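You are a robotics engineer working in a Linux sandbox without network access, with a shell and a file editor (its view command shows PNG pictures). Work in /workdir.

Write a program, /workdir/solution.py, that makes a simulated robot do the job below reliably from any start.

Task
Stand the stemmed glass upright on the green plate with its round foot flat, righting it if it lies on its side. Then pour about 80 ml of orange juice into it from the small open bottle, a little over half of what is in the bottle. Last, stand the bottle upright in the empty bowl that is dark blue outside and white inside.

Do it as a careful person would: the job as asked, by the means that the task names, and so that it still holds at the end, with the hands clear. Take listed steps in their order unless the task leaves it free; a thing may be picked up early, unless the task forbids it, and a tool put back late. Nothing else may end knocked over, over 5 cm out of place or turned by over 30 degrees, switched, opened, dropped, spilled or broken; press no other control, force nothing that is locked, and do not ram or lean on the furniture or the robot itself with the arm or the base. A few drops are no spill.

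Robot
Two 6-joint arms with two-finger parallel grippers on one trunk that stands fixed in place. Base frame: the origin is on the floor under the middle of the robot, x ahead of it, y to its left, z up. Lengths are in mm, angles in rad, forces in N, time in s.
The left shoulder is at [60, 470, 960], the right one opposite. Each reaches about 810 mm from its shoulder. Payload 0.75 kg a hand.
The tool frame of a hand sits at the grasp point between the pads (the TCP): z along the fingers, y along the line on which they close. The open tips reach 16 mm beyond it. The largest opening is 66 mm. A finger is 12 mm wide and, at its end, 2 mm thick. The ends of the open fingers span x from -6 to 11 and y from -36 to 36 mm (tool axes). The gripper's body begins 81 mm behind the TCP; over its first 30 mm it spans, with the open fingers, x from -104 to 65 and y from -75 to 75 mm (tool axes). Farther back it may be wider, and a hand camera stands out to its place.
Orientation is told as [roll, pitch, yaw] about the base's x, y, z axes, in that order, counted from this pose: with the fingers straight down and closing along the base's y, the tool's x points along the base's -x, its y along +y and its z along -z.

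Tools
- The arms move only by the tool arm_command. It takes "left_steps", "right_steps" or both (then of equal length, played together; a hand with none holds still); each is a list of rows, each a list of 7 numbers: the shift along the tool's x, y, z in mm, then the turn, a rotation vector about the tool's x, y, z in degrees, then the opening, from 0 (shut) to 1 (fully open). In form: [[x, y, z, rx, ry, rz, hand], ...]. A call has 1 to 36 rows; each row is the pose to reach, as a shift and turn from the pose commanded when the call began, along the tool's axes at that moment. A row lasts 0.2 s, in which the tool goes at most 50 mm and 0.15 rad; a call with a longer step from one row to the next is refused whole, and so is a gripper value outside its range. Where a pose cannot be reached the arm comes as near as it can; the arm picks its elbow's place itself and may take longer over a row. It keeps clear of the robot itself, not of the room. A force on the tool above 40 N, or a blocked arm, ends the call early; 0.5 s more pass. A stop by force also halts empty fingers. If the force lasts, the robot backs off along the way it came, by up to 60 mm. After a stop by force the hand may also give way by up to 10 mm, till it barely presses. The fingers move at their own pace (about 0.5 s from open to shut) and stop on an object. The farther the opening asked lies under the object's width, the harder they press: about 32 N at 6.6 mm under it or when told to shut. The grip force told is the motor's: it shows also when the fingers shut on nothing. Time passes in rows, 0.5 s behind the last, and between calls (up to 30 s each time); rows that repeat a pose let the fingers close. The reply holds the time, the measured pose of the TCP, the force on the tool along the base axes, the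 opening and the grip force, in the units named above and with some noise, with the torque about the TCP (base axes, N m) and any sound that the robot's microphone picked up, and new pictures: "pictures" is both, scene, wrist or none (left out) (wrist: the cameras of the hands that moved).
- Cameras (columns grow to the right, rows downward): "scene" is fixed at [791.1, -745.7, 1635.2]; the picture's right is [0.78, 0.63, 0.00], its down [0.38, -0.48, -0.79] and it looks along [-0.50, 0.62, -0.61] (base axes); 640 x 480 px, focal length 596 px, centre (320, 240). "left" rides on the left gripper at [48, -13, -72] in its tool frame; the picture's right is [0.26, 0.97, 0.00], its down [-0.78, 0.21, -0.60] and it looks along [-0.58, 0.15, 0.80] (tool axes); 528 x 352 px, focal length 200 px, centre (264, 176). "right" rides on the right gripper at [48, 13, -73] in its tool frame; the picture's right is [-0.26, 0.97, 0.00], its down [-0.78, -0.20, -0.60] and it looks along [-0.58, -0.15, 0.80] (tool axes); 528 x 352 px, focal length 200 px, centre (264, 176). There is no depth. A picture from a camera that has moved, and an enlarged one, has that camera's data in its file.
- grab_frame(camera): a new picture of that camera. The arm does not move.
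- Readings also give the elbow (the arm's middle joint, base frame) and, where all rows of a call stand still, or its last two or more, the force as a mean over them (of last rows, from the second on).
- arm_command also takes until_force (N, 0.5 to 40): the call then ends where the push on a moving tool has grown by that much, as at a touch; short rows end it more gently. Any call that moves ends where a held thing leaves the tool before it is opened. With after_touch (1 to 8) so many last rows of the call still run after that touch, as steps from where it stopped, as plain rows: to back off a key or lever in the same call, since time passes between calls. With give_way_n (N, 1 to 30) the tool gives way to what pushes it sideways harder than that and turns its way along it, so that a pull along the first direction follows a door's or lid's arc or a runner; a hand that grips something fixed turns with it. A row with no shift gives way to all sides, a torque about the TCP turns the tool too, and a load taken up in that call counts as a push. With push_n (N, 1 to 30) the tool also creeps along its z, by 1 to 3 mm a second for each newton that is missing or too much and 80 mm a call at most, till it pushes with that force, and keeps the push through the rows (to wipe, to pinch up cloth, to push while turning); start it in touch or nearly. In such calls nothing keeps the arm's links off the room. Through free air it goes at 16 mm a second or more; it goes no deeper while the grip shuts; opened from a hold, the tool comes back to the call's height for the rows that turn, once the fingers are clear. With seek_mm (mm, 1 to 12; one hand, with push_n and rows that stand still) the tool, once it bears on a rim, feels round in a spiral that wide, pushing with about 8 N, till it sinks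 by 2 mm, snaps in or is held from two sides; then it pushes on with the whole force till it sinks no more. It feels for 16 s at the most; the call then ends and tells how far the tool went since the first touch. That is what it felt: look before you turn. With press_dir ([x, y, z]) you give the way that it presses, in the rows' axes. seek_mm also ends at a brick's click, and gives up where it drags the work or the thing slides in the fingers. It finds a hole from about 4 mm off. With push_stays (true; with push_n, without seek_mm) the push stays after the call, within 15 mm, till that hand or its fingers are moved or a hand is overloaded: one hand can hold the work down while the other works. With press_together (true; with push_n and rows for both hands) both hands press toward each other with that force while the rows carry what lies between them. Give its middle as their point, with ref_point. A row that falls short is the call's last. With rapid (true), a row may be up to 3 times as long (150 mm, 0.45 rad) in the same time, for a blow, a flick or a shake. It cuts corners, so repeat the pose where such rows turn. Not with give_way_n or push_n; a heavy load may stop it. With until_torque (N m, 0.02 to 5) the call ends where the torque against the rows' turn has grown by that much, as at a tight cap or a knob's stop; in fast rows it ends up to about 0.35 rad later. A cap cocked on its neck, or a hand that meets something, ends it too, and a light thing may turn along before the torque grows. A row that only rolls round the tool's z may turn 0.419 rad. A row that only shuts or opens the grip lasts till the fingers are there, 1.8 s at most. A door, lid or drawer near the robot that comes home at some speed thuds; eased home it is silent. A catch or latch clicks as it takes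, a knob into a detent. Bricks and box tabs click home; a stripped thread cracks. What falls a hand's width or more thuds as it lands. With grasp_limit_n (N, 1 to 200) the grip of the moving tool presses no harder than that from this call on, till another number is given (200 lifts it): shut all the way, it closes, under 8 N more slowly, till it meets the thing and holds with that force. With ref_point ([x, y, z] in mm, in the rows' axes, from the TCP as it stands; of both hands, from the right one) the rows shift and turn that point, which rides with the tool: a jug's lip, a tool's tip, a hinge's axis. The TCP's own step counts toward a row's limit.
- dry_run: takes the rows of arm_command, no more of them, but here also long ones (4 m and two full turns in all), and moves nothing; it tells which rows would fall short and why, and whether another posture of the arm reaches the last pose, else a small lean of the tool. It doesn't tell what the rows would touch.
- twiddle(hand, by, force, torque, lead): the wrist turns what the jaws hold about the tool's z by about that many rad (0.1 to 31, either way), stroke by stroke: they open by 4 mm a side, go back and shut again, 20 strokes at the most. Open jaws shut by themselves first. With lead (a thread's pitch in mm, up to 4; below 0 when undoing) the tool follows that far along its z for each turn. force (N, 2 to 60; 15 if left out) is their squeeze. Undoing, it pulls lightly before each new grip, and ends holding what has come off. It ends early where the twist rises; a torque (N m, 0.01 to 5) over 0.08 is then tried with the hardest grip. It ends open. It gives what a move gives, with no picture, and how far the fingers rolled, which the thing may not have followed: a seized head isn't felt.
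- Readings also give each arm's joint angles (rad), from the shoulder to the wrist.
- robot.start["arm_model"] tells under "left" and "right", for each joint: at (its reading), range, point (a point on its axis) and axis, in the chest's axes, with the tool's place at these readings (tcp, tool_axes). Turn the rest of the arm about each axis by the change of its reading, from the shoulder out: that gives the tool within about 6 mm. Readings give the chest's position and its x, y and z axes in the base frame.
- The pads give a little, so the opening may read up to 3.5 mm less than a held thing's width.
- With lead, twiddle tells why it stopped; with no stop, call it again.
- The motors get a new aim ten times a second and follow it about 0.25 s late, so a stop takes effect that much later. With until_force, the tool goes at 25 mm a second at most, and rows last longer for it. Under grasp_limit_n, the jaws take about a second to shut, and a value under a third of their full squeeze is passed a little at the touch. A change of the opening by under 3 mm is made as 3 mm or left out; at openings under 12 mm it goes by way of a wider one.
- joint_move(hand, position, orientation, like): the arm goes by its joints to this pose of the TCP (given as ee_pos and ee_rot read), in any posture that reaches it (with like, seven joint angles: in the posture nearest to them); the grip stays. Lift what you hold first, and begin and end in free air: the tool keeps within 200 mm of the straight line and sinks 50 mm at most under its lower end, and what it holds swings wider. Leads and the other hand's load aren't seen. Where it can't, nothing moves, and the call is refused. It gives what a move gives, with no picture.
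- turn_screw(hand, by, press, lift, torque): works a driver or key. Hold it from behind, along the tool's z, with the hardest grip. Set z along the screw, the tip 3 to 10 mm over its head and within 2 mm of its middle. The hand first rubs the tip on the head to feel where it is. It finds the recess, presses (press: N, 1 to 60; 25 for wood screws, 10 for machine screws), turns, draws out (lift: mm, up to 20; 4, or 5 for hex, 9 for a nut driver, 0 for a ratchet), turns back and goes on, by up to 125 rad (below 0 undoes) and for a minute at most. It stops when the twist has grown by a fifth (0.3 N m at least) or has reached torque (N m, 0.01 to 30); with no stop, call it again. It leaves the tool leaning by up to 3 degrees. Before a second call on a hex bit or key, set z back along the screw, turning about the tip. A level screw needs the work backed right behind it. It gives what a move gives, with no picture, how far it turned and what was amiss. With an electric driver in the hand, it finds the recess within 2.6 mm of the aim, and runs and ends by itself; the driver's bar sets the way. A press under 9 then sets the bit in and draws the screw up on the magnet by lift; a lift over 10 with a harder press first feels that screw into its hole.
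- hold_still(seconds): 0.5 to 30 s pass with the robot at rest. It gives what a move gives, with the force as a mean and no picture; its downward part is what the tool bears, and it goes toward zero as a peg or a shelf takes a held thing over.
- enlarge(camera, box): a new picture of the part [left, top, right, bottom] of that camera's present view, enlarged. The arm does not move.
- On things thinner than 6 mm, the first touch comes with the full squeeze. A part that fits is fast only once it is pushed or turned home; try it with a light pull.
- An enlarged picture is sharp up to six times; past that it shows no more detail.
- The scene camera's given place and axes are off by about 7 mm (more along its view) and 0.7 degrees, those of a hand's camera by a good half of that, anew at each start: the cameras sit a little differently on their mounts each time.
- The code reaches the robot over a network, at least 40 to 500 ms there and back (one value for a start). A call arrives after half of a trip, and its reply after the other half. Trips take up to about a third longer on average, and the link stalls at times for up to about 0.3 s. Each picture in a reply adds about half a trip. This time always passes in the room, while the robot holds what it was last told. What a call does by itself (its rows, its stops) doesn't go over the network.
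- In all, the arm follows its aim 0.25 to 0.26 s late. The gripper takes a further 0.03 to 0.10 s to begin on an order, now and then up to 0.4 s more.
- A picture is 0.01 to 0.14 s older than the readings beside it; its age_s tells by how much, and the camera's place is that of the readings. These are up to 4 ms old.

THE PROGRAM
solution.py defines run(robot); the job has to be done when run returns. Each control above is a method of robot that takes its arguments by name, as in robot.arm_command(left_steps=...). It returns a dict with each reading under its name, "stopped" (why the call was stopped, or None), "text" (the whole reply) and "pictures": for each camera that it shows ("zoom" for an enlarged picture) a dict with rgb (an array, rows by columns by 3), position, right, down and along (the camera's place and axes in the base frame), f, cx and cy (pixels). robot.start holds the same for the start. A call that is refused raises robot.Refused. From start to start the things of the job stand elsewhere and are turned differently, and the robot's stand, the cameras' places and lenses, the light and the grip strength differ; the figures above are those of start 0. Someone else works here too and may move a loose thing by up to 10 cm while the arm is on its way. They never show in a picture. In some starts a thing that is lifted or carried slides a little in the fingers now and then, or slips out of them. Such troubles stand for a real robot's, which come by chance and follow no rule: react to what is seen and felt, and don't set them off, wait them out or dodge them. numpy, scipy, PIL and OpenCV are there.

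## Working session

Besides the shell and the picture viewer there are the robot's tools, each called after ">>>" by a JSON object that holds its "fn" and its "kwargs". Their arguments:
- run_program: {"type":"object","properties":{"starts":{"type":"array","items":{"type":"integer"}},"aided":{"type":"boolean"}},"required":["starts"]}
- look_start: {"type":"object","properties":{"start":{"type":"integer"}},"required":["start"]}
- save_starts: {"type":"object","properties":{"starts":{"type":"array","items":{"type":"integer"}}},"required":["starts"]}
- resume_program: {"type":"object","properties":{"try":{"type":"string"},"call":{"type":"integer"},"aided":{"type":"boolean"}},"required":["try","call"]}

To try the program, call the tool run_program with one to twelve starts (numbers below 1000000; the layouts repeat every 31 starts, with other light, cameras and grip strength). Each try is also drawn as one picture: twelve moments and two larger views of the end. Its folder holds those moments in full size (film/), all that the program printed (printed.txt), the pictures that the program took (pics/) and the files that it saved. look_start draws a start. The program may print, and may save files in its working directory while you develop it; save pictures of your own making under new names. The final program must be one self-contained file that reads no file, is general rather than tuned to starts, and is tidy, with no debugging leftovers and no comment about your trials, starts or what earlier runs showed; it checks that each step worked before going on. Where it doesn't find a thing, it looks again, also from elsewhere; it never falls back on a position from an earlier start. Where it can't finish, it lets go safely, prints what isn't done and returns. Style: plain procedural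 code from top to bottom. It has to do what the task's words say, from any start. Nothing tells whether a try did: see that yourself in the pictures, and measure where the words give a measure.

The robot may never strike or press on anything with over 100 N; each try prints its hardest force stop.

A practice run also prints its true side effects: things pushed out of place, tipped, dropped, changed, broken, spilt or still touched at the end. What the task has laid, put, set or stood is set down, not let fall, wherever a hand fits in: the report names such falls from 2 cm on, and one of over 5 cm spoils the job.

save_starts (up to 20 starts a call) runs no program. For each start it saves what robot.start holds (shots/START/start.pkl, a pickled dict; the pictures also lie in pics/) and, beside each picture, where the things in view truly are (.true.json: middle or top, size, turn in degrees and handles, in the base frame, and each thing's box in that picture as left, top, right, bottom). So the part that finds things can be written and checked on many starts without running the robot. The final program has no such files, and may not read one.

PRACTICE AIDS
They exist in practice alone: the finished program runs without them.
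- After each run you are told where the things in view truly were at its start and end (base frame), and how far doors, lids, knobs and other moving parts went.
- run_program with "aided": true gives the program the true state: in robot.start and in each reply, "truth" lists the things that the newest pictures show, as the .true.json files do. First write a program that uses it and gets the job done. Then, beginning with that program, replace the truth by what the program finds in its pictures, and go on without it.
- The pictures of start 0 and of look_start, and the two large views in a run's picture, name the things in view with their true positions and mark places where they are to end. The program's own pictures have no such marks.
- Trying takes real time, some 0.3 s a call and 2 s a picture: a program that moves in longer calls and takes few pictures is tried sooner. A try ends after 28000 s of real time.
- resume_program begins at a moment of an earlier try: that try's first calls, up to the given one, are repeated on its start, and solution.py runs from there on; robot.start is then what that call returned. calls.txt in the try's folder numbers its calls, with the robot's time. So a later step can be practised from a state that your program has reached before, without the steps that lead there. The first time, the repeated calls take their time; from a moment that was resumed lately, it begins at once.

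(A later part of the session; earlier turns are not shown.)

View /workdir/dev/v.png

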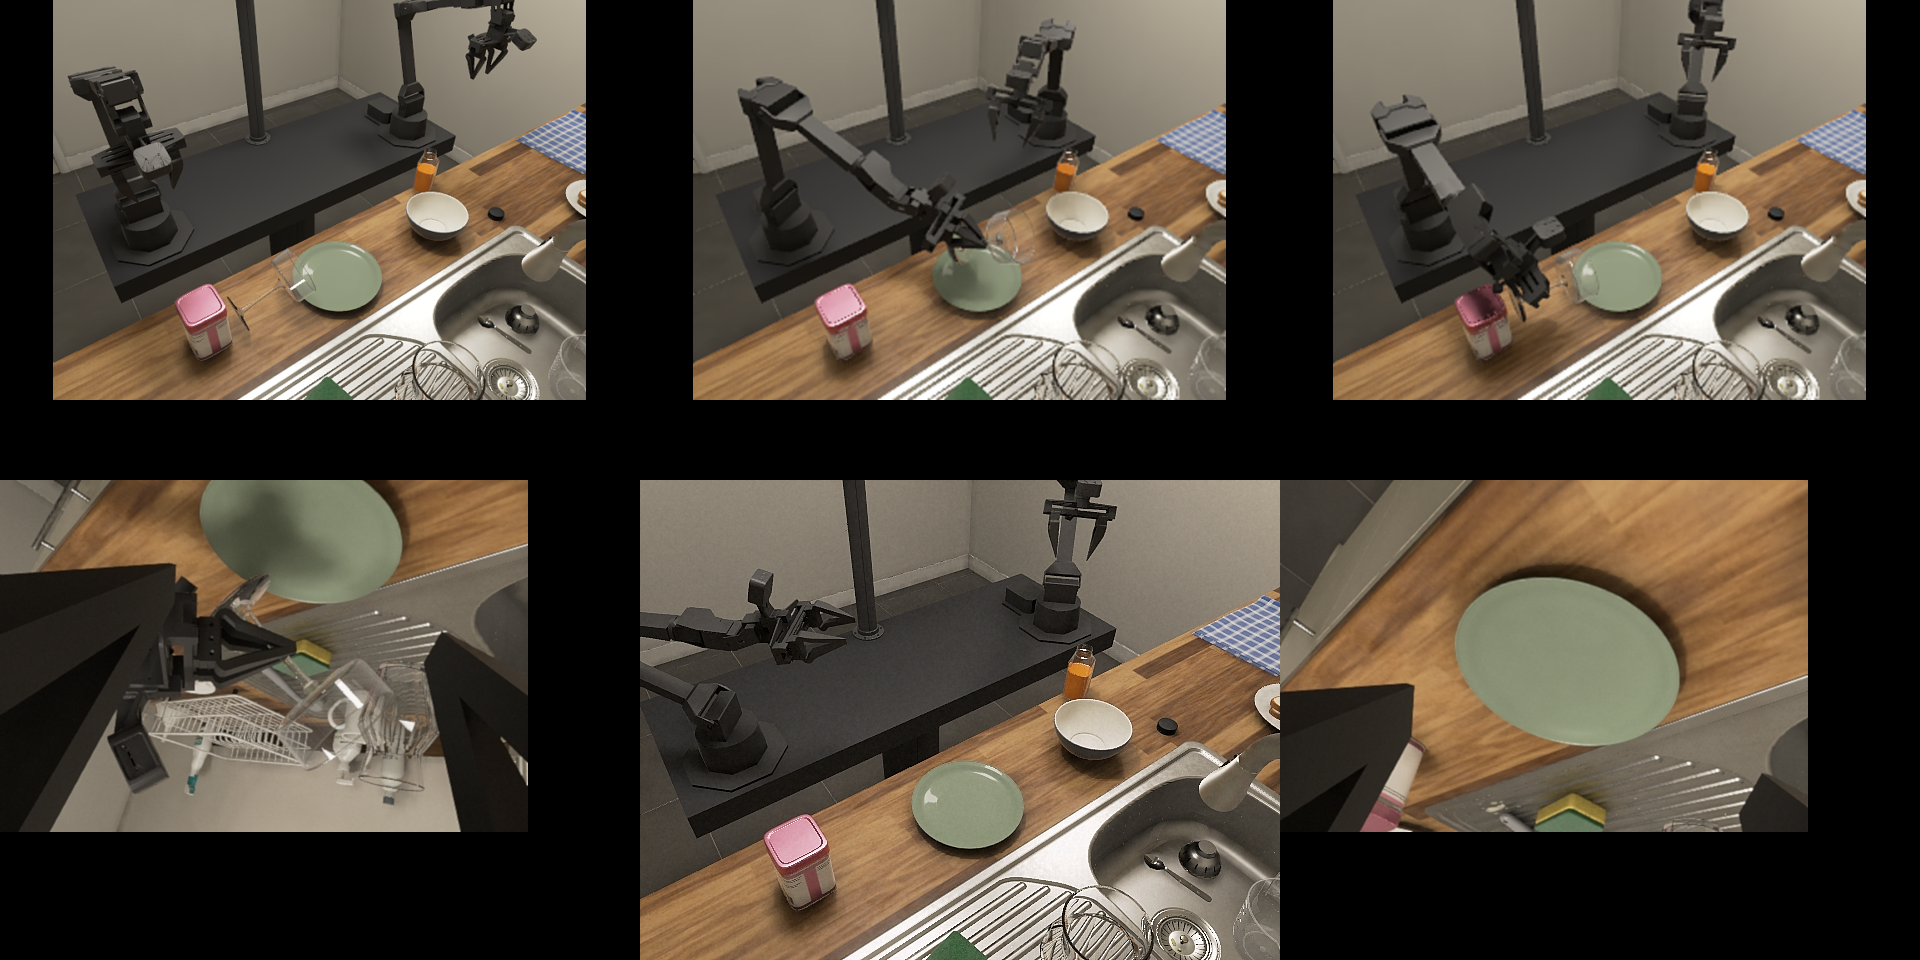

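```bash
cd /workdir; cat src/c_motion.py; sed -n 1,355p src/d_task.py
```

```text
# ---------------------------------------------------------------- the arms

class Trouble(Exception):
    """A step did not work."""


def hand_axes(azimuth, dip):
    """Axes of a hand whose fingers point to an azimuth and dip below the level."""
    return Rotation.from_euler("ZY", [azimuth, dip - 90], degrees=True).as_matrix() @ FINGERS_DOWN


def bearing(hand, position):
    return azimuth_of(position - SHOULDERS[hand])


def facing(hand, position, dip):
    """The pose at a position in which the fingers point away from the shoulder."""
    return np.array(position, float), hand_axes(bearing(hand, position), dip)


def in_arm_plane(hand, pose):
    """The pose turned so that the fingers point away from the shoulder; the wrist can't lock there."""
    return pose[0], yawed(bearing(hand, pose[0]) - azimuth_of(pose[1][:, 2])) @ pose[1]


def drawn_back(pose, distance):
    return pose[0] - pose[1][:, 2] * distance, pose[1]


def raised(pose, height):
    return pose[0] + UP * height, pose[1]


def posture(hand, pose):
    """The seven joint angles for a pose, with the forearm rolled least, or None if out of reach."""
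    wrist = drawn_back(pose, HAND_LENGTH)[0] - SHOULDERS[hand]
    span, upper, crook = np.linalg.norm(wrist), np.hypot(*UPPER_ARM), np.arctan2(*UPPER_ARM)
    if not 110 < span < LONGEST_SPAN:
        return None
    waist = np.arctan2(wrist[1], wrist[0])
    shoulder = np.arccos(wrist[2] / span) - np.arccos((upper ** 2 + span ** 2 - FOREARM ** 2) / (2 * upper * span)) - crook
    elbow = np.pi - np.arccos((upper ** 2 + FOREARM ** 2 - span ** 2) / (2 * upper * FOREARM)) + crook
    forearm = turn(UP * waist) @ turn([0, shoulder + elbow - np.pi / 2, 0])
    rest = forearm.T @ pose[1] @ FINGERS_DOWN @ turn([0, np.pi / 2, 0])
    side = -1.0 if rest[2, 0] > 0 else 1.0
    roll, bend = np.arctan2(side * rest[1, 0], -side * rest[2, 0]), side * np.arccos(np.clip(rest[0, 0], -1, 1))
    rest = (turn([roll, 0, 0]) @ turn([0, bend, 0])).T @ rest
    if not (-1.75 < shoulder < 1.17 and elbow < 3.0 and -1.75 < bend < 2.12):
        return None
    mirror = -1.0 if hand == "left" else 1.0
    return np.array([mirror * waist, shoulder, 0, elbow, mirror * roll, bend, mirror * np.arctan2(rest[2, 1], rest[1, 1])])


def in_reach(hand, poses):
    return all(posture(hand, pose) is not None for pose in poses)


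def first_in_reach(hand, ways):
    """The first of several ways, each a list of poses, that the arm can take whole."""
    for way in ways:
        if in_reach(hand, way):
            return way
    raise Trouble(f"a place lies beyond the {hand} arm's reach")


def hand_pose(reading, hand):
    axes = Rotation.from_euler("xyz", reading[hand + "_ee_rot"]).as_matrix() @ FINGERS_DOWN
    return np.array(reading[hand + "_ee_pos"], float), axes


def grip_width(rig, hand):
    return rig.reading[hand + "_grip_width"]


def take_reply(rig, hand, reply, aim):
    """Notes a move's readings and the pose that the arm now aims at."""
    rig.reading, rig.trim[hand], rig.unrest = reply, UNMOVED, max(rig.unrest, 0.7)
    failure = reply["stopped"] or ("out of reach" in reply["text"] and "out of reach")
    rig.aim[hand] = hand_pose(reply, hand) if failure else aim
    if failure:
        raise Trouble(f"the {hand} arm did not get through: {failure}")
    if hand == rig.holder and grip_width(rig, hand) < EMPTY_GRIP:
        raise Trouble(f"the {rig.thing.name} has slipped out")


def follow(rig, hand, poses):
    """Moves a hand through poses, one every 0.2 s."""
    for first in range(0, len(poses), 36):
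        part = poses[first:first + 36]
        steps = [compose(inverse(rig.aim[hand]), pose) for pose in part]
        rows = [[*map(float, shift), *map(float, np.degrees(turn_of(axes))), rig.opening[hand]] for shift, axes in steps]
        try:
            reply = rig.robot.arm_command(**{hand + "_steps": rows})
        except rig.robot.Refused as refusal:
            raise Trouble(f"a move of the {hand} arm was refused: {refusal}")
        take_reply(rig, hand, reply, part[-1])


def eased(rows):
    """Shares of a way that starts and ends gently and is nowhere faster than that many even rows."""
    count = max(int(np.ceil(rows * np.pi / 2)), 1)
    return [*(0.5 - 0.5 * np.cos(np.pi * np.arange(1, count + 1) / count)), 1.0]


def glide(rig, hand, pose, speed=160.0):
    """Moves the hand's aim along a straight line to a pose."""
    position, axes = rig.aim[hand]
    shift, twist = pose[0] - position, turn_of(pose[1] @ axes.T)
    shares = eased(5 * max(np.linalg.norm(shift), 300 * np.linalg.norm(twist)) / speed)
    follow(rig, hand, [(position + shift * share, turn(twist * share) @ axes) for share in shares])


def glide_in_reach(rig, hand, poses, speed):
    """Glides to the first of some poses that is in reach, if there is one."""
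    for pose in poses:
        if in_reach(hand, [pose]):
            return glide(rig, hand, pose, speed)


def aim_for(rig, hand, pose):
    """The aim that brings the hand's reading to a pose, if it goes on trailing its aim as now.

    It leads by no more than sag and friction explain, so that the hand can't press hard on what it meets.
    """
    position, axes = hand_pose(rig.reading, hand)
    lead = np.clip(rig.aim[hand][0] - position, [-8, -8, 0], [8, 8, 36])
    twist = turn_of(axes.T @ rig.aim[hand][1])
    return pose[0] + lead, pose[1] @ turn(twist * min(1, 0.07 / (np.linalg.norm(twist) + 1e-9)))


def settle(rig, hand, pose, speed=80.0, plane=False, rounds=5):
    """Brings the hand's reading to a pose against the joints' friction, most exactly sideways."""
    for _ in range(rounds):
        shift, axes = compose(inverse(hand_pose(rig.reading, hand)), pose)
        if abs(shift[1]) < 1.5 and np.linalg.norm(shift) < 3.5 and np.linalg.norm(turn_of(axes)) < 0.025:
            return
        aim = aim_for(rig, hand, pose)
        glide(rig, hand, in_arm_plane(hand, aim) if plane else aim, speed)


def run_up(rig, hand, aim, shift):
    """Comes to an aim from a given side. Where the hand truly ends depends on that, as the joints have play."""
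    glide_in_reach(rig, hand, [(aim[0] + share * shift, aim[1]) for share in (1, 0.5)], 130)
    glide(rig, hand, aim, 130)


def move_joints(rig, hand, pose):
    """Takes a hand to a pose by its joints. Gives whether the robot found a way."""
    joints = posture(hand, first_in_reach(hand, [[pose]])[0])
    angles = Rotation.from_matrix(pose[1] @ FINGERS_DOWN).as_euler("xyz")
    try:
        reply = rig.robot.joint_move(hand=hand, position=pose[0].tolist(), orientation=angles.tolist(), like=joints.tolist())
    except rig.robot.Refused:
        return False
    rig.unrest = 2.5
    take_reply(rig, hand, reply, pose)
    return True


def travel(rig, hand, pose):
    """Takes a hand through free air to a pose: at once or else by way of poses in the arm's plane."""
    if not move_joints(rig, hand, pose):
        for stop in [facing(hand, position, min(dip_of(axes[:, 2]), 75)) for position, axes in (rig.aim[hand], pose)] + [pose]:
            if not move_joints(rig, hand, stop):
                glide(rig, hand, stop)


def touch_down(rig, hand, height):
    """Lowers a hand in small steps till what it holds bears on something, at about a height of the hand.

    The touch shows in that the hand stays behind its aim. Friction does the same, above all until the
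    hand has begun to sink, so a touch well above that height has to be firmer to be believed.
    """
    stalled, sinking = 0.0, False
    for _ in range(24):
        before = hand_pose(rig.reading, hand)[0][2]
        glide(rig, hand, raised(rig.aim[hand], -3))
        after = hand_pose(rig.reading, hand)[0][2]
        stalled, sinking = (0.0, True) if before - after > 2 else (stalled + 3 - (before - after), sinking)
        doubt = 0 if before < height + 6 else 6.5
        if after - rig.aim[hand][0][2] > 9 + doubt or sinking and stalled >= 4.5 + doubt:
            return
    raise Trouble("nothing was felt under the thing in the hand")


def rest(rig, hand):
    travel(rig, hand, facing(hand, *RESTING[hand]))


def set_grip(rig, hand, opening):
    rig.opening[hand] = opening
    follow(rig, hand, [rig.aim[hand]] * 4)


def come_to_rest(rig):
    """Waits while the soft arms creep after a move, which their readings don't show."""
    if rig.unrest:
        rig.reading, rig.unrest = rig.robot.hold_still(seconds=rig.unrest), 0.0


def look(rig, camera, middle, radius):
    """A new picture, enlarged to what lies within a radius of a point. The arms first come to rest."""
    view = rig.robot.start["pictures"][camera]
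    if camera != "scene":
        come_to_rest(rig)
        view = seen_from(view, compose(rig.trim[camera], compose(hand_pose(rig.reading, camera), rig.mount[camera])))
    circle = ring(radius, 0, 16)[0]
    corners = project(view, middle + np.vstack([np.roll(circle, k, axis=1) for k in range(3)]))
    size = np.array(view["rgb"].shape[1::-1])
    low = np.clip(corners.min(0), 0, size - 60)
    high = np.clip(corners.max(0), low + 60, size)
    picture = rig.robot.enlarge(camera=camera, box=[*map(int, low), *map(int, high)])["pictures"]["zoom"]
    return seen_from(picture, camera_of(view))

# ---------------------------------------------------------------- looking

def look_at(rig, camera, thing, pose, margin):
    return look(rig, camera, pose[0] + pose[1][:, 2] * thing.height / 2, 0.58 * thing.height + margin)


def likely_levels(rig, spread):
    """The juice levels that a search begins with."""
    if spread[6] < 6:
        return [rig.level]
    levels = (rig.level if rig.full else USUAL_LEVEL) + np.arange(-spread[6], spread[6] + 1, 6)
    return levels[(levels > 10) & (levels < BOTTLE_SHOULDER)]


def see_thing(rig, camera, thing, poses, within, slack=0, spread=None):
    """The pose of the glass or the bottle, which is within some mm of one of some poses and some degrees of its lean.

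    The wider the search, the better the match has to be. Where the spread leaves the juice's level
    free, that is noted too.
    """
    picture, spread = look_at(rig, camera, thing, poses[0], within), spread or thing.spread
    grain = max(within / 12, 2.0)
    offsets = offsets_within(within, grain, np.arange(-within, within + 1, grain))
    middle, sight = UP * thing.height / 2, sight_axes(picture, poses[0][0])
    leans = np.radians(np.unique(offsets_within(slack, 6) * (np.array(spread[3:6]) > FIXED), axis=0)) @ sight.T
    guesses = [(compose(pose, (middle - axes @ middle, axes)), level) for pose in poses
               for axes in turn(leans @ pose[1]) for level in likely_levels(rig, spread)]
    pose, level, match = thing.search(picture, guesses, offsets, grain, spread)
    if match < thing.match + within / 1500:
        raise Trouble(f"the {thing.name} is not where it was")
    rig.level = level
    return pose


def on_counter(position):
    return np.array([position[0], position[1], COUNTER])


def see_dish(rig, hand, dish):
    """Notes and gives the place of the plate or the bowl. As it stands level, it puts the hand's camera right."""
    place = rig.place[dish.name]
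    for within in (50, 170):
        pose = find_dish(look(rig, hand, place + UP * dish.rim[1], dish.rim[0] + within), dish, place, within, 5)
        if pose is not None:
            level = (on_counter(pose[0]), swing(pose[1][:, 2], UP) @ pose[1])
            rig.trim[hand] = compose(compose(level, inverse(pose)), rig.trim[hand])
            rig.place[dish.name] = level[0]
            return level[0]
    raise Trouble(f"the {dish.name} is not where it was")


def watch(rig, hand, place, height=245, azimuth=None):
    """Puts a hand where its camera has a clear view of a place on the counter and of what is over it.

    It looks the way that the arm points or, as nearly as it reaches, toward a given azimuth.
    After a trouble it looks from elsewhere: from higher up, or from farther round to its own side.
    """
    higher, farther_round = ((0, 0), (45, 0), (0, 20), (70, 12))[rig.troubles % 4]
    own = bearing(hand, place)
    wanted = own - farther_round * np.sign(SHOULDERS[hand][1]) if azimuth is None else azimuth
    views = [(a, distance) for a in np.linspace(wanted, own, 10) for distance in range(220, 560, 20)]
    views.sort(key=lambda view: abs(view[0] - wanted) + view[1] / 10)
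    ways = ([(place - heading(a) * distance + UP * (height + higher), hand_axes(a, 30 + (5500 + 45 * higher) / distance))]
            for a, distance in views)
    travel(rig, hand, first_in_reach(hand, ways)[0])


def survey(rig, find, name):
    """Seeks a thing all over the counter: by the scene camera, then by the hands' cameras."""
    found = find("scene", look(rig, "scene", *WORKSPACE))
    for hand, y in (("left", 100), ("right", -200), ("left", 350), ("right", -450)):
        if found is None and hand != rig.holder:
            watch(rig, hand, np.array([500, y, COUNTER]))
            found = find(hand, look(rig, hand, *WORKSPACE))
            rest(rig, hand)
    if found is None:
        raise Trouble(f"the {name} was not found")
    return found


def seek_dish(rig, dish):
    """Notes and gives the place of the plate or the bowl, roughly."""
    def find(camera, picture):
        return find_dish(picture, dish, *WORKSPACE, 2 if camera == "scene" else 5)
    rig.place[dish.name] = on_counter(survey(rig, find, dish.name)[0])
    return rig.place[dish.name]


def bottle_standing(rig, camera, place, within):
    """The pose of the bottle if it stands on the counter or in a dish within some mm of a place, else None.

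    The scene camera also tells how full it is; a hand's camera looks down on it too steeply for that.
    """
    spread = (20, 20, 15, 3, FIXED, 8, FIXED if rig.full else 12) if camera == "scene" else (20, 20, 15, 3, 3, 8, FIXED)
    guesses = [((on_counter(place), yawed(a)), level) for a in range(0, 90, 15) for level in likely_levels(rig, spread)]
    picture = look_at(rig, camera, BOTTLE, guesses[0][0], within)
    bottle, level, match = search_bottle(picture, guesses, offsets_within(within, 4, range(-24, 25, 8)), 4, spread)
    if match < BOTTLE.match + 0.07:
        return None
    rig.level = level
    return bottle


def seek_bottle(rig):
    """The pose of the standing bottle, roughly."""
    def find(camera, picture):
        colour, offsets = orangeness(picture), offsets_within(WORKSPACE[1], 6)
        guess = ((WORKSPACE[0], np.eye(3)), rig.level)
        for (place, _), _ in likeliest([guess], offsets, 15, lambda p, l: juice_contrast(picture, colour, p, l, offsets, 6), 4):
            bottle = bottle_standing(rig, camera, place, 30)
            if bottle is not None:
                return bottle
    return survey(rig, find, "bottle")


# ---------------------------------------------------------------- holding

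def gripping(pose, height, dip):
    """The pose of a hand that grips a thing on its axis, with the fingers toward the thing's x axis."""
    return compose(pose, (UP * height, hand_axes(0, dip)))


def take(rig, hand, thing, pose, grasp_on):
    """Leads the open fingers round a thing by sight, shuts them, and gives its pose in the hand.

    grasp_on gives the grasp for a pose of the thing. The hand looks from two distances before the
    grasp, and goes on from the second only when it stands truly in line. It comes to each look from
    behind, as it does to the grasp.
    """
    grasp, (far, near) = grasp_on(pose), thing.stops
    for looks, (distance, within) in enumerate([(far, 36), (near, 20)] + [(near, 14)] * 3):
        stop = drawn_back(grasp, distance)
        if looks < 2:
            glide(rig, hand, stop, 130)
        else:
            run_up(rig, hand, aim_for(rig, hand, stop), -25 * stop[1][:, 2])
        settle(rig, hand, stop, rounds=3 if looks else 1)
        pose = see_thing(rig, hand, thing, [pose], within)
        position, axes = grasp_on(pose)
        grasp = position, (axes if looks == 0 or np.linalg.norm(turn_of(axes.T @ grasp[1])) > 0.1 else grasp[1])
        miss = compose(inverse(hand_pose(rig.reading, hand)), drawn_back(grasp, near))[0]
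        if abs(miss[1]) < 4 and np.linalg.norm(miss) < 9:
            break
    else:
        raise Trouble(f"the fingers did not get in line with the {thing.name}")
    settle(rig, hand, grasp, 60)
    held = compose(inverse(hand_pose(rig.reading, hand)), pose)
    set_grip(rig, hand, 0.0)
    if abs(grip_width(rig, hand) - thing.width) > 4.5:
        raise Trouble(f"the fingers did not close on the {thing.name} as they should")
    return between_pads(held)


def between_pads(held):
    """A thing's pose in the hand as the shut fingers leave it: in their middle and square to their pads."""
    dip, grip = dip_of(held[1][:, 2]), grip_height(held)
    axes = hand_axes(0, dip).T
    return (held[0] + held[1][:, 2] * grip) * [1, 0, 1] - axes[:, 2] * grip, axes


def held_pose(rig):
    return compose(hand_pose(rig.reading, rig.holder), rig.held)


def pivoted(rig, angles):
    """The poses that the held thing would have if it had pivoted between the pads by some degrees."""
    position, axes = hand_pose(rig.reading, rig.holder)
    return [compose((position, axes @ turn([0, np.radians(a), 0])), rig.held) for a in angles]


def grip_height(held):
    """How far up a thing the fingers hold it."""
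    return -held[0] @ held[1][:, 2]


def lift(rig, hand, thing, held, height):
    """Lifts what has just been grasped, and notes where it was taken from.

    If it snags, or slides and still hangs in the fingers, it is set down again at once.
    """
    rig.holder, rig.thing, rig.held = hand, thing, held
    rig.taken_from, grasped_at = held_pose(rig), hand_pose(rig.reading, hand)[0][2]
    try:
        glide(rig, hand, raised(rig.aim[hand], height), 110)
    except Trouble:
        if grip_width(rig, hand) > EMPTY_GRIP:
            glide(rig, hand, raised(rig.aim[hand], min(grasped_at + LONGEST_SLIDE - rig.aim[hand][0][2], 0)), 60)
            touch_down(rig, hand, grasped_at)
            rig.holder = None
        raise


def withdraw(rig, hand):
    """Opens a hand without letting it sink, draws it back along its fingers and takes it clear of the counter."""
    if hand == rig.holder:
        rig.holder = None
    rig.opening[hand] = 1.0
    pressing = hand_pose(rig.reading, hand)[0][2] - rig.aim[hand][0][2]
    follow(rig, hand, [raised(rig.aim[hand], max(pressing + 16, 8))] * 5)
    glide_in_reach(rig, hand, [raised(drawn_back(rig.aim[hand], distance), 0.15 * distance) for distance in (120, 90, 60)], 90)
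    rest(rig, hand)


def steer(rig, dish, offset, axis, stages, spread=None):
    """Steers the held thing by the other hand's camera, which watches it and a dish.

    The thing's base is to come to an offset from the dish's middle and its axis along the given
    one. The stages are heights over that goal, each with the error that may be left there; the hand
    comes to them from above. Gives the hand's pose at the goal, and the thing's pose from the hand
    as that camera tells it.
    """
    hand, watcher = rig.holder, OTHER[rig.holder]
    held, stage = rig.held, 0
    for attempt in range(10):
        expected = rig.place[dish.name]
        place = see_dish(rig, watcher, dish)
        if level_distance(place, expected) > (60 if attempt == 0 else 12):
            raise Trouble(f"the {dish.name} has been moved")
        now = hand_pose(rig.reading, hand)
        thing = see_thing(rig, watcher, rig.thing, [compose(now, (held[0], rig.held[1]))], 24 if attempt else 60, 9, spread)
        held = compose(inverse(now), thing)
        righting = swing(thing[1][:, 2], axis)
        goal = in_arm_plane(hand, (place + offset + righting @ (now[0] - thing[0]), righting @ now[1]))
        height, error = stages[stage]
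        miss = thing[0] - place - offset - UP * height
        if np.hypot(*miss[:2]) < error and abs(miss[2]) < error + 3 and angle(thing[1][:, 2], axis) < 4.5:
            stage += 1
        if stage == len(stages):
            return goal, held
        stop = raised(goal, stages[stage][0])
        if stop[0][2] > now[0][2] - 15:
            run_up(rig, hand, in_arm_plane(hand, aim_for(rig, hand, stop)), 25 * UP)
        settle(rig, hand, stop, plane=True, rounds=4)
    raise Trouble(f"the {rig.thing.name} did not come to its place by the {dish.name}")


def stand_in(rig, dish, lean=0.0):
    """Stands the held thing in the middle of a dish.

    If it has to come down leaning away from the hand, by lean rad, it is then rocked back onto its foot.
    """
    hand, ahead = rig.holder, heading(bearing(rig.holder, rig.place[dish.name]))
    edge = GLASS_RINGS[0][0] * np.sin(lean)
    stages = ((dish.rim[1] + 10, 9), (0.47 * dish.rim[1], 5))
    axis = UP * np.cos(lean) + ahead * np.sin(lean)
    goal, _ = steer(rig, dish, UP * (dish.floor + edge), axis, stages)
    settle(rig, hand, raised(goal, 9), 50, plane=True, rounds=2)
    touch_down(rig, hand, goal[0][2])
    if edge > 2:
        glide(rig, hand, (rig.aim[hand][0] - ahead * grip_height(rig.held) * np.sin(lean) - UP * edge, rig.aim[hand][1]), 20)
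    withdraw(rig, hand)


# ---------------------------------------------------------------- the glass

def glass_approaches(glass):
    """The ways to take the glass, best first: the grasp on the stem, the pose of the first look, the lifted pose."""
    axis = glass[1][:, 2]
    stem = glass[0] + axis * GLASS_GRIP
    if angle(axis, UP) < 30:
        grasps = [facing("right", stem, GLASS_DIP)]
    else:
        axes = hand_axes(azimuth_of(axis), angle(axis, UP) + GLASS_DIP)
        grasps = [(stem, turn(axis * np.radians(lean)) @ axes) for lean in (0, 12, -12, 24, -24, 36, -36)]
    return [[pose, drawn_back(pose, back), raised(pose, 150)] for back in (140, 100) for pose in grasps]


def seek_glass(rig):
    """The pose of the glass, roughly. It is faint, so it is sought patch by patch, beginning beside the plate."""
    turns = [np.eye(3)] + [yawed(a) @ turn([0, np.radians(81), 0]) for a in range(0, 360, 10)]
    offsets = offsets_within(130, 4, (-14, 0, 14))
    for camera in ("scene", "right") if rig.troubles % 3 < 2 else ("right", "scene"):
        best, most = None, 2 * GLASS.match
        for patch in sorted(offsets_within(350, 170), key=np.linalg.norm):
            middle = rig.place["plate"] + patch + [0, -150, 52]
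            if camera == "right":
                view = drawn_back((middle - [0, 60, 0], hand_axes(90, 92)), 190)
                if not in_reach("right", [view]):
                    continue
                travel(rig, "right", view)
            guesses = [((middle - axes[:, 2] * GLASS_HEIGHT / 2 + UP * 28 * axes[2, 2] ** 2, axes), 0) for axes in turns]
            glass, _, match = search_glass(look(rig, camera, middle, 190), guesses, offsets, 4, (20, 20, 20, 5, 5, 5, 1))
            if match > most and any(in_reach("right", way) for way in glass_approaches(glass)):
                best, most = glass, match
            if most > 3 * GLASS.match:
                break
        if best is not None:
            return best
    raise Trouble("the glass was not found within reach")


def pick_glass(rig):
    """Takes the glass by its stem with the right hand and lifts it. If it lies, no juice counts as poured."""
    def grasp_on(pose):
        return first_in_reach("right", glass_approaches(pose))[0]

    glass = seek_glass(rig)
    travel(rig, "right", first_in_reach("right", glass_approaches(glass))[1])
    glass = see_thing(rig, "right", GLASS, [glass], 60, 9)
    if angle(glass[1][:, 2], UP) > 30:
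        rig.full = min(rig.full, rig.level)
    lift(rig, "right", GLASS, take(rig, "right", GLASS, glass, grasp_on), 140)


def glass_on_plate(rig):
    """Whether the left camera sees the glass standing flat on the plate's floor."""
    plate = see_dish(rig, "left", PLATE)
    try:
        glass = see_thing(rig, "left", GLASS, [(plate + UP * PLATE.floor, np.eye(3))], 16)
    except Trouble:
        return False
    return level_distance(glass[0], plate) < 17 and angle(glass[1][:, 2], UP) < 4


def stand_glass(rig):
    """Takes the glass by its stem, rights it and stands it in the middle of the plate.

    A glass that has pivoted far in the fingers is laid down again: the hand makes up for half of
    that, the counter for the rest.
    """
    seek_dish(rig, PLATE)
    if rig.holder is None or rig.thing is BOTTLE:
        if rig.thing is not None:
            watch(rig, "left", rig.place["plate"])
            stands = glass_on_plate(rig)
            rest(rig, "left")
            if stands:
                return
        if rig.holder is not None:
            put_back(rig)
        pick_glass(rig)
    watch(rig, "left", rig.place["plate"])
    over = see_dish(rig, "left", PLATE) + UP * (PLATE.floor + GLASS_GRIP + 85)
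    if dip_of(rig.aim["right"][1][:, 2]) > 60:
        glide(rig, "right", facing("right", over + UP * 30, 70))
    travel(rig, "right", facing("right", over, GLASS_DIP))
    glass = see_thing(rig, "left", GLASS, pivoted(rig, range(-24, 85, 12)), 60, 6)
    dip = dip_of(glass[1][:, 2] @ hand_pose(rig.reading, "right")[1])
    if LEAST_DIP - dip > MOST_LEAN:
        rig.held = inverse(gripping(UNMOVED, grip_height(rig.held), (dip + GLASS_DIP) / 2))
        put_back(rig)
        raise Trouble("the glass has pivoted too far in the fingers")
    rig.held = inverse(gripping(UNMOVED, grip_height(rig.held), dip))
    settle(rig, "right", facing("right", over - UP * 25, max(dip, LEAST_DIP)), plane=True, rounds=1)
    stand_in(rig, PLATE, np.radians(max(LEAST_DIP - dip, 0)))
    if not glass_on_plate(rig):
        raise Trouble("the glass does not stand flat on the plate")
    rest(rig, "left")


# ---------------------------------------------------------------- the bottle

def squared(bottle, azimuth):
    """The same pose of the square bottle, with its x axis as near to an azimuth as can be."""
```

```bash
cd /workdir; sed -n 355,640p src/d_task.py; cat dev/tail.py; cat dev/lg.py
```

```text
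    """The same pose of the square bottle, with its x axis as near to an azimuth as can be."""
    return bottle[0], bottle[1] @ yawed(90 * round((azimuth - azimuth_of(bottle[1][:, 0])) / 90))


def carrying_dip(place):
    """The steepest dip with which the left hand can lift the bottle out of the bowl at a place."""
    over = on_counter(place) + UP * (BOWL.rim[1] + CARRY_GRIP + 60)
    dips = [dip for dip in np.arange(CARRY_DIP, 30, -3) if in_reach("left", [facing("left", over, dip)])]
    if not dips:
        raise Trouble("a place lies beyond the left arm's reach")
    return dips[0]


def pick_bottle(rig):
    """Takes the standing bottle with the left hand, high up by two faces, and lifts it."""
    bottle = seek_bottle(rig)
    bottle, dip = squared(bottle, bearing("left", bottle[0])), carrying_dip(bottle[0])
    travel(rig, "left", drawn_back(gripping((on_counter(bottle[0]), bottle[1]), CARRY_GRIP - 25, dip), 160))
    found = bottle_standing(rig, "left", bottle[0], 70)
    if found is None:
        raise Trouble("the bottle is not where it was")
    bottle = squared(found, azimuth_of(bottle[1][:, 0]))
    lift(rig, "left", BOTTLE, take(rig, "left", BOTTLE, bottle, lambda pose: gripping(pose, CARRY_GRIP, dip)), 160)


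def mouth_of(bottle):
    return bottle[0] + bottle[1][:, 2] * BOTTLE_HEIGHT


def note_slide(rig):
    """Notes, by the right hand's camera, how the bottle has slid or pivoted between its pads. Gives whether it has."""
    picture = look_at(rig, "right", BOTTLE, held_pose(rig), 20)
    hand = hand_pose(rig.reading, "right")
    guesses = [(pose, rig.level) for pose in pivoted(rig, range(-24, 25, 6))]
    bottle, _, match = search_bottle(picture, guesses, offsets_within(18, 2)[:, [0, 2, 1]] @ hand[1].T, 2, BETWEEN_PADS)
    held = between_pads(compose(inverse(hand), bottle))
    if match < 0.7 or np.linalg.norm(mouth_of(held) - mouth_of(rig.held)) < 8:
        return False
    rig.held = held
    return True


def pass_bottle(rig, dip):
    """Passes the bottle to the other hand. The hands face each other; the left takes it high and the right low.

    The giver's pads fix its turn about its own axis, which a picture from the front hardly tells.
    """
    def grasp_on(pose):
        return gripping((pose[0], swing(UP, pose[1][:, 2]) @ yawed(HANDOVER_AZIMUTHS[taker])), height, dip)

    giver, taker = rig.holder, OTHER[rig.holder]
    bottle = HANDOVER, yawed(HANDOVER_AZIMUTHS[giver])
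    travel(rig, giver, compose(bottle, inverse(rig.held)))
    if giver == "right" and note_slide(rig):
        glide(rig, giver, compose(bottle, inverse(rig.held)), 80)
    height = POUR_GRIP if taker == "right" else np.clip(grip_height(rig.held) + 42, CARRY_GRIP, BOTTLE_SHOULDER - 6)
    bottle = squared(held_pose(rig), HANDOVER_AZIMUTHS[taker])
    travel(rig, taker, drawn_back(grasp_on(bottle), 130))
    bottle = see_thing(rig, taker, BOTTLE, [bottle], 72, 6)
    rig.holder, rig.held = taker, take(rig, taker, BOTTLE, bottle, grasp_on)
    withdraw(rig, giver)


def put_back(rig):
    """Sets down what a hand holds where it was taken from."""
    rest(rig, OTHER[rig.holder])
    if rig.holder == "right" and rig.thing is BOTTLE:
        pass_bottle(rig, carrying_dip(rig.taken_from[0]))
    down = compose(rig.taken_from, inverse(rig.held))
    travel(rig, rig.holder, raised(down, 150))
    settle(rig, rig.holder, raised(down, 36), rounds=1)
    touch_down(rig, rig.holder, down[0][2])
    withdraw(rig, rig.holder)


# ---------------------------------------------------------------- pouring

def measure_juice(rig, held):
    """Notes the level in the bottle in the right hand, by the left camera. Takes and gives its pose from the hand."""
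    now = hand_pose(rig.reading, "right")
    return compose(inverse(now), see_thing(rig, "left", JUICE, [compose(now, held)], 24))


def poured(rig):
    return max(rig.full - rig.level, 0) * ML_PER_MM


def pouring_pose(rig):
    """The bottle's pose, from the plate's middle, from which a roll of the level hand tips it over the glass."""
    plate, mouth = rig.place["plate"], mouth_of(rig.held)
    aside = POUR_SHORT - mouth[0]
    azimuth = bearing("right", plate) + np.degrees(np.arcsin(aside / level_distance(plate, SHOULDERS["right"])))
    position = yawed(azimuth) @ [min(-mouth[2], POUR_AHEAD), aside, PLATE.floor + GLASS_HEIGHT + POUR_ABOVE]
    return compose((position, hand_axes(azimuth, POUR_DIP)), rig.held)


def tilt_for(rig, millilitres):
    """The bottle's tilt at which some more of its juice runs out."""
    return np.interp(rig.level - millilitres / ML_PER_MM, *SPILLING)


def roll(rig):
    """How far the right hand is read to be rolled over, in degrees."""
    axes = hand_pose(rig.reading, "right")[1]
    return np.degrees(np.arctan2(axes[2, 1], -axes[2, 0]))


def tip(rig, tilt):
    """Rolls the bottle over to a tilt, slowly at the last, lets it run out, and rights it again. Gives the roll reached."""
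    upright, height = rig.aim["right"], hand_pose(rig.reading, "right")[0][2]
    for goal, speed in ((min(tilt - 5, tilt_for(rig, 0) - 12), 160), (tilt - 1.5, 18), (tilt, 18)):
        glide(rig, "right", (upright[0], rig.aim["right"][1] @ yawed(goal - roll(rig))), speed)
        if hand_pose(rig.reading, "right")[0][2] > height + 12:
            glide(rig, "right", upright)
            raise Trouble("the hand has met the glass")
    rig.reading = rig.robot.hold_still(seconds=3)
    reached = roll(rig)
    glide(rig, "right", upright)
    return reached


def askew(rig):
    """Whether the bottle has pivoted so far in the right hand that its mouth can't be brought over the glass."""
    return abs(mouth_of(rig.held)[2]) > POUR_AHEAD + 22


def check_glass(rig):
    """Makes sure by the left camera that the glass stands on the plate; if not, the job begins anew."""
    if not glass_on_plate(rig):
        rig.step = 0
        raise Trouble("the glass no longer stands on the plate")


def pour(rig):
    """Pours in small helpings. After each, the level tells how far the bottle's tilt lags behind the hand's roll.

    The left camera looks at it a little way back from the glass and from the front, where no finger hides the juice.
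    """
    note_slide(rig)
    offset, axes = pouring_pose(rig)
    azimuth = azimuth_of(axes[:, 0])
    back = -POUR_BACK * heading(azimuth)
    base = rig.place["plate"] + offset
    travel(rig, "right", compose((base + back + UP * 60, axes), inverse(rig.held)))
    watch(rig, "left", on_counter(base + back / 2), 285, azimuth - 140)
    check_glass(rig)
    goal, reached, lags = None, None, []
    for _ in range(18):
        if goal is None:
            offset, axes = pouring_pose(rig)
            goal, held = steer(rig, PLATE, offset + back, axes[:, 2], [(0, 7)], SIDE_ON_AND_LEVEL)
            waiting, plate = rig.aim["right"], rig.place["plate"]
        held = measure_juice(rig, held)
        if note_slide(rig):
            goal = None
            continue
        check_glass(rig)
        rig.full = rig.full or rig.level
        missing = WANTED_ML - poured(rig)
        if missing < 3:
            rest(rig, "left")
            return glide(rig, "right", raised(rig.aim["right"], 60), 80)
        if missing > rig.level * ML_PER_MM:
            raise Trouble("too little juice is left in the bottle")
        if askew(rig):
            raise Trouble("the bottle has pivoted too far in the fingers")
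        if level_distance(rig.place["plate"], plate) > 12:
            raise Trouble("the plate has been moved")
        helping, lag = 0.0, 0.0
        if reached is not None:
            lags.append(reached - tilt_for(rig, 0))
            helping, lag = min(missing, 0.65 * missing + 5), np.mean(lags[1:][-2:] or lags)
        settle(rig, "right", (goal[0] - back, goal[1]), plane=True, rounds=2)
        reached = tip(rig, tilt_for(rig, helping) + lag)
        rig.level -= helping / ML_PER_MM
        glide(rig, "right", waiting, 80)
    raise Trouble("the juice does not run as it should")


def serve_juice(rig):
    """Brings the bottle into the right hand, anew if it sits askew there, and pours."""
    if rig.holder is None:
        pick_bottle(rig)
    if rig.holder == "right" and askew(rig):
        pass_bottle(rig, CARRY_DIP)
    if rig.holder == "left":
        pass_bottle(rig, POUR_DIP)
    pour(rig)


def bottle_in_bowl(rig):
    """Whether the right camera sees the bottle standing upright on the bowl's floor."""
    bowl = see_dish(rig, "right", BOWL)
    guesses = [((bowl + UP * BOWL.floor, yawed(a)), rig.level) for a in range(0, 90, 15)]
    picture = look_at(rig, "right", BOTTLE, guesses[0][0], 30)
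    bottle, _, match = search_bottle(picture, guesses, offsets_within(30, 3), 3, (20, 20, FIXED, 4, FIXED, 8, 3))
    return match > 0.7 * BOTTLE.match and level_distance(bottle[0], bowl) < 20 and angle(bottle[1][:, 2], UP) < 8


def stand_bottle(rig):
    """Stands the bottle in the middle of the bowl with the left hand. Once let go, it is only looked at."""
    bowl = seek_dish(rig, BOWL)
    if rig.holder is None:
        watch(rig, "right", bowl)
    else:
        dip = carrying_dip(bowl)
        if rig.holder == "left" and dip_of(rig.held[1][:, 2]) > dip + 8:
            pass_bottle(rig, POUR_DIP)
        if rig.holder == "right":
            pass_bottle(rig, dip)
        travel(rig, "left", facing("left", bowl + UP * (BOWL.rim[1] + 50 + CARRY_GRIP), dip))
        watch(rig, "right", bowl)
        stand_in(rig, BOWL)
    if not bottle_in_bowl(rig):
        raise Trouble("the bottle is not seen upright in the bowl")
    rest(rig, "right")


# ---------------------------------------------------------------- the job

def recover(rig):
    """After a trouble: notes a lost thing and takes the hands away, a held thing raised and the bottle upright."""
    rig.reading = rig.robot.hold_still(seconds=1)
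    if rig.holder is not None and grip_width(rig, rig.holder) < EMPTY_GRIP:
        rig.holder = None
    for hand in sorted(HANDS, key=lambda hand: hand == rig.holder):
        if np.allclose(rig.aim[hand][0], RESTING[hand][0]):
            continue
        try:
            if hand != rig.holder:
                withdraw(rig, hand)
            else:
                position, axes = rig.aim[hand]
                righting = swing(held_pose(rig)[1][:, 2], UP) if rig.thing is BOTTLE else np.eye(3)
                heights = np.linspace(np.clip(COUNTER + 250 - position[2], 0, 150), 0, 8)
                glide_in_reach(rig, hand, [raised((position, righting @ axes), height) for height in heights], 120)
                rest(rig, hand)
        except Trouble as trouble:
            print(f"While drawing back, {trouble}.")


def run(robot):
    rig = SimpleNamespace(robot=robot, reading=robot.start, aim={}, opening={}, mount={}, trim={},
                          unrest=0.0, holder=None, thing=None, held=None, taken_from=None,
                          step=0, troubles=0, place={}, level=USUAL_LEVEL, full=0.0)
    for hand in HANDS:
        rig.aim[hand], rig.opening[hand], rig.trim[hand] = hand_pose(robot.start, hand), 1.0, UNMOVED
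        rig.mount[hand] = true_mount(robot.start["pictures"][hand], rig.aim[hand])
    steps = ((stand_glass, "standing the glass on the plate"), (serve_juice, "pouring the juice"),
             (stand_bottle, "standing the bottle in the bowl"))
    for _ in range(TRIES):
        try:
            while rig.step < len(steps):
                steps[rig.step][0](rig)
                rig.step, rig.troubles = rig.step + 1, 0
            print(f"Done: the glass stands on the plate with about {poured(rig):.0f} ml in it, the bottle in the bowl.")
            return
        except Trouble as trouble:
            print(f"While {steps[rig.step][1]}: {trouble}.")
            rig.troubles += 1
            recover(rig)
    try:
        if rig.holder is not None:
            put_back(rig)
    except Trouble as trouble:
        print(f"The {rig.thing.name} could not be put back: {trouble}.")
    print(f"Not done: {', '.join(name for _, name in steps[rig.step:])}. About {poured(rig):.0f} ml are poured.")

# ======================================================= DEV TAIL
import pickle, time, traceback, sys
np.set_printoptions(precision=1, suppress=True, linewidth=220)
_D = SimpleNamespace(log=[], out=None, n=0, truth={}, depth=0, t=0.0, rig=None, calls=0)
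def note(*a):
    _print(*a, file=_D.out); _D.out.flush()
def _caller(skip=('follow','take_reply','look','call','wrapped','glide','travel','<lambda>','<listcomp>','search_glass','search_bottle','search_juice','see_thing','look_at','find_dish','find','survey','see_dish','bottle_standing')):
    f = sys._getframe(1); names=[]
    while f and f.f_code.co_name != 'run':
        if f.f_code.co_name not in skip and not f.f_code.co_name.startswith('_'): names.append(f.f_code.co_name)
        f = f.f_back
    return '<'.join(names[:2])
_REPLAY, _FROM = {}, None
class _Proxy:
    def __init__(s, robot):
        s._r = robot; s.start = robot.start; s.Refused = robot.Refused; s.calls=0
        if _FROM:
            old = [e for e in pickle.load(open('/workdir/runs/%s/log.pkl' % _FROM[0], 'rb')) if e[0] != 'fit'][:_FROM[1] + 1]
            s.start = old[0][2]
            for _, kw, r in [e for i, e in enumerate(old) if i and i not in _FROM[2:]]:
                _REPLAY.setdefault((kw['_name'], kw.get('camera') or kw.get('hand') or ([k for k in kw if k.endswith('steps')] or [''])[0]), []).append(r)
        _D.log.append(('start', {}, s.start)); s._truth(s.start)
    def _truth(s, r):
        for t in r.get('truth') or []: _D.truth[t['name']] = t
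    def __getattr__(s, name):
        def call(**kw):
            key = (name, kw.get('camera') or kw.get('hand') or ([k for k in kw if k.endswith('steps')] or [''])[0])
            q = _REPLAY.get(key)
            try: r = q.pop(0) if q else getattr(s._r, name)(**kw)
            except s._r.Refused as e:
                note('REFUSED', name, e); raise
            s.calls += 1; _D.calls = s.calls
            _D.log.append((_caller(), dict(kw, _name=name), r)); s._truth(r)
            _D.t = r.get('time', _D.t)
            if name == 'hold_still' and kw['seconds'] == 3 and _D.truth: _tipped()
            return r
        return call
_take_reply = take_reply
def take_reply(rig, hand, reply, aim):
    _D.rig = rig
    p, R = hand_pose(reply, hand)
    note('#%d %.1f %s %s at' % (rig.robot.calls, reply['time'], _caller(), hand[0]), p, 'err', p - aim[0], np.degrees(turn_of(R @ aim[1].T)), 'F', np.array(reply[hand + '_contact_force']).round(),
         'w', reply[hand + '_grip_width'], reply[hand + '_gripper_force'], 'q4,5 %.2f %.2f' % tuple(reply[hand + '_joint angles'][4:6]), reply['stopped'] or '',
         ' | '.join(l for l in reply['text'].split('\n') if not l.startswith(('left_', 'right_', 'time', 'chest')) and 'joints allow' not in l))
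    _take_reply(rig, hand, reply, aim)
def _draw(c, items, text):
    im = c['rgb'].copy()
    for (o, pose, lev), col in zip(items, [(0, 255, 255), (255, 0, 255)]):
        for u in traced(c, o, pose, lev)[1]: cv2.circle(im, (int(round(u[0] * 8)), int(round(u[1] * 8))), 7, col, -1, cv2.LINE_AA, 3)
    _D.n += 1
    cv2.putText(im, '%d %s' % (_D.n, text), (5, im.shape[0] - 8), 0, .5, (255, 255, 0), 1, cv2.LINE_AA)
    cv2.imwrite('v%03d.jpg' % _D.n, im[..., ::-1], [1, 88])
def _off(outline, pose):
    name, h = {'gl': ('coupe glass', 77), 'bo': ('juice bottle', 64), 'pl': ('side plate', 10)}[outline.__name__[:2]]
    if outline.__name__.startswith('bowl'): name, h = 'cereal bowl', 34
    t = _D.truth.get(name)
    return '' if t is None else 'off %s' % (pose[0] + pose[1][:, 2] * h - t['centre']).round()
def _say(tag, picture, outline, pose, level, match, t0, args):
    z = pose[1][:, 2]
    _draw(picture, [(outline, pose, level)], '%s %s %.2f' % (_caller(), outline.__name__[:-8], match))
    note('   v%d %s %s %s' % (_D.n, _caller(), tag, outline.__name__[:-8]), pose[0], 'tilt %.1f az %.0f yaw %.1f level %.1f m %.2f (%.1fs)' % (angle(z, UP), azimuth_of(z), azimuth_of(pose[1][:, 0]) % 90, level, match, time.process_time() - t0), _off(outline, pose))
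    _D.log.append(('fit', dict(truth=dict(_D.truth), call=_D.calls, v=_D.n, tag=tag, who=_caller(), outline=outline.__name__, picture=picture, args=args), dict(pose=pose, level=level, match=match)))
def _wrap(fn, outline):
    def wrapped(picture, *a, **k):
        t0 = time.process_time(); r = fn(picture, *a, **k)
        _say('search', picture, outline, *r, t0, a)
        return r
    return wrapped
search_glass, search_bottle = _wrap(search_glass, glass_outline), _wrap(search_bottle, bottle_outline)
GLASS.search, BOTTLE.search = search_glass, search_bottle
JUICE.search = _wrap(search_juice, bottle_outline)
_find_dish = find_dish
def find_dish(picture, dish, *a, **k):
    t0 = time.process_time(); r = _find_dish(picture, dish, *a, **k)
    def outline(*_): return ring(*dish.rim, 120)
    outline.__name__ = dish.name + '_outline'
    if r is None:
        _draw(picture, [], 'no dish'); note('   v%d %s no %s' % (_D.n, _caller(), dish.name))
        _D.log.append(('fit', dict(v=_D.n, tag='dish', who=_caller(), outline=outline.__name__, picture=picture, args=a), None))
    else: _say('dish', picture, outline, r, 0, 0, t0, a)
    return r
def _tipped():
    rig = _D.rig
    _draw(look(rig, 'scene', rig.place['plate'] + UP * 150, 130), [], 'tipped')
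    b, g = _D.truth.get('juice bottle'), _D.truth.get('coupe glass')
    note('   TIPPED v%d read %.1f true %s' % (_D.n, roll(rig), b.get('tilt')), 'mouth-glass', (np.array(b['centre']) + 64 * held_pose(rig)[1][:, 2] - g['centre'] - UP * 77) @ yawed(azimuth_of(rig.aim['right'][1][:, 2])))
_measure_juice = measure_juice
def _held(rig):
    return 'tcp in thing %s dip %.1f' % (-rig.held[0] @ rig.held[1], angle(rig.held[1][:, 2], UP) - 90)
def measure_juice(rig, *a):
    r = _measure_juice(rig, *a)
    note('   POURED %.1f level %.1f full %.1f' % (poured(rig), rig.level, rig.full), _held(rig))
    return r
_note_slide = note_slide
def note_slide(rig):
    b = _held(rig); r = _note_slide(rig); p = compose(inverse(hand_pose(rig.reading, 'right')), _D.log[-1][2]['pose'])
    note('   SLIDE', r, b, '-> seen', -p[0] @ p[1], 'dip %.1f' % (angle(p[1][:, 2], UP) - 90))
    return r
def _t(name):
    t = _D.truth.get(name) or {}
    return '%s tilt %s' % (t.get('centre'), t.get('tilt'))
def _peek(rig, tag, name):
    _draw(look(rig, 'scene', np.array(_D.truth[name]['centre']), 130), [], tag)
    note('   %s v%d' % (tag, _D.n), name, _t(name), 'plate', _t('side plate'), 'bowl', _t('cereal bowl'))
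_set_grip = set_grip
def set_grip(rig, hand, opening):
    name = 'coupe glass' if rig.step == 0 else 'juice bottle'
    if _D.truth: _peek(rig, 'OPEN', name)
    _set_grip(rig, hand, opening)
    if _D.truth: _peek(rig, 'SHUT', name)
_touch_down = touch_down
def touch_down(rig, hand, height):
    name = 'coupe glass' if rig.thing is GLASS else 'juice bottle'
    if _D.truth: _peek(rig, 'ABOVE', name)
    _touch_down(rig, hand, height)
    if _D.truth: _peek(rig, 'DOWN', name)
    note('   touch %.1f' % (hand_pose(rig.reading, hand)[0][2] - height), 'aim', rig.aim[hand][0] - hand_pose(rig.reading, hand)[0])
def _final_level(rig):
    t = _D.truth['juice bottle']; c = np.array(t['centre']); pic = look(rig, 'scene', c, 80); c = np.array(_D.truth['juice bottle']['centre'])
    g = [((c - UP * 64, yawed(t['yaw'])), l) for l in (22, 28, 34, 40)]
    p, l, m = search_bottle(pic, g, offsets_within(40, 3, range(-30, 31, 6)), 3, (20, 20, 20, 3, FIXED if t.get('tilt', 0) < 2 else 3, 3, 5))
    note('   FINAL level %.1f -> %.1f ml (own %.1f) m %.2f' % (l, (rig.full - l) * ML_PER_MM, poured(rig), m), _t('juice bottle'), _t('cereal bowl'))
_stand_in = stand_in
def stand_in(rig, dish, lean=0.0):
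    note('   HELD', rig.thing.name, _held(rig), 'lean %.1f' % np.degrees(lean))
    _stand_in(rig, dish, lean)

_print = print
def print(*a, **k):
    _print(*a, **k)
    if 'file' not in k: note('!!', *a)
_run = run
def run(robot):
    _D.out = open('dbg.txt', 'w')
    try:
        _run(_Proxy(robot))
        if _D.truth and _D.rig.level < _D.rig.full - 9: _final_level(_D.rig)
    except Exception:
        note(traceback.format_exc()); print(traceback.format_exc().strip().split('\n')[-1])
    pickle.dump(_D.log, open('log.pkl', 'wb'))
    _D.out.close()
"lg.py run [from_call] [to_call] [-m]: compact log (fits, notes; -m adds moves)"
import sys,re,glob
d=glob.glob(f'/workdir/runs/{sys.argv[1]}')[0]; a=[x for x in sys.argv[2:] if not x.startswith('-')]
lo=int(a[0]) if a else 0; hi=int(a[1]) if len(a)>1 else 10**9; mv='-m' in sys.argv; n=0
for l in open(d+'/dbg.txt'):
    l=l.rstrip(); m=re.match(r'#(\d+)',l)
    if m: n=int(m.group(1))
    if not lo<=n<=hi: continue
    if m and not mv: continue
    if ' dish ' in l and '-d' not in sys.argv: continue
    if 'touch_down' in l and '-t' not in sys.argv: continue
    l=re.sub(r'stops so far.*','',l); l=re.sub(r'\(\d+\.\ds\) ','',l); l=re.sub(r'(\d)\.(?=[\s\]])',r'\1',l); l=re.sub(r'\[\s+','[',l); l=re.sub(r'\s+',' ',l); l=l.replace('search ','').replace('np.float64','')
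    l=re.sub(r'<\w+','',l); l=re.sub(r'(\.\d\d)\d+',r'\1',l)
    if m: l=re.sub(r'\] \[[^\]]*\] F','] F',l); l=re.sub(r'^(#\d+) [\d.]+',r'\1',l); l=re.sub(r'w ([\d.]+) [\d.]+',r'w\1',l)
    print(l[:170])
```

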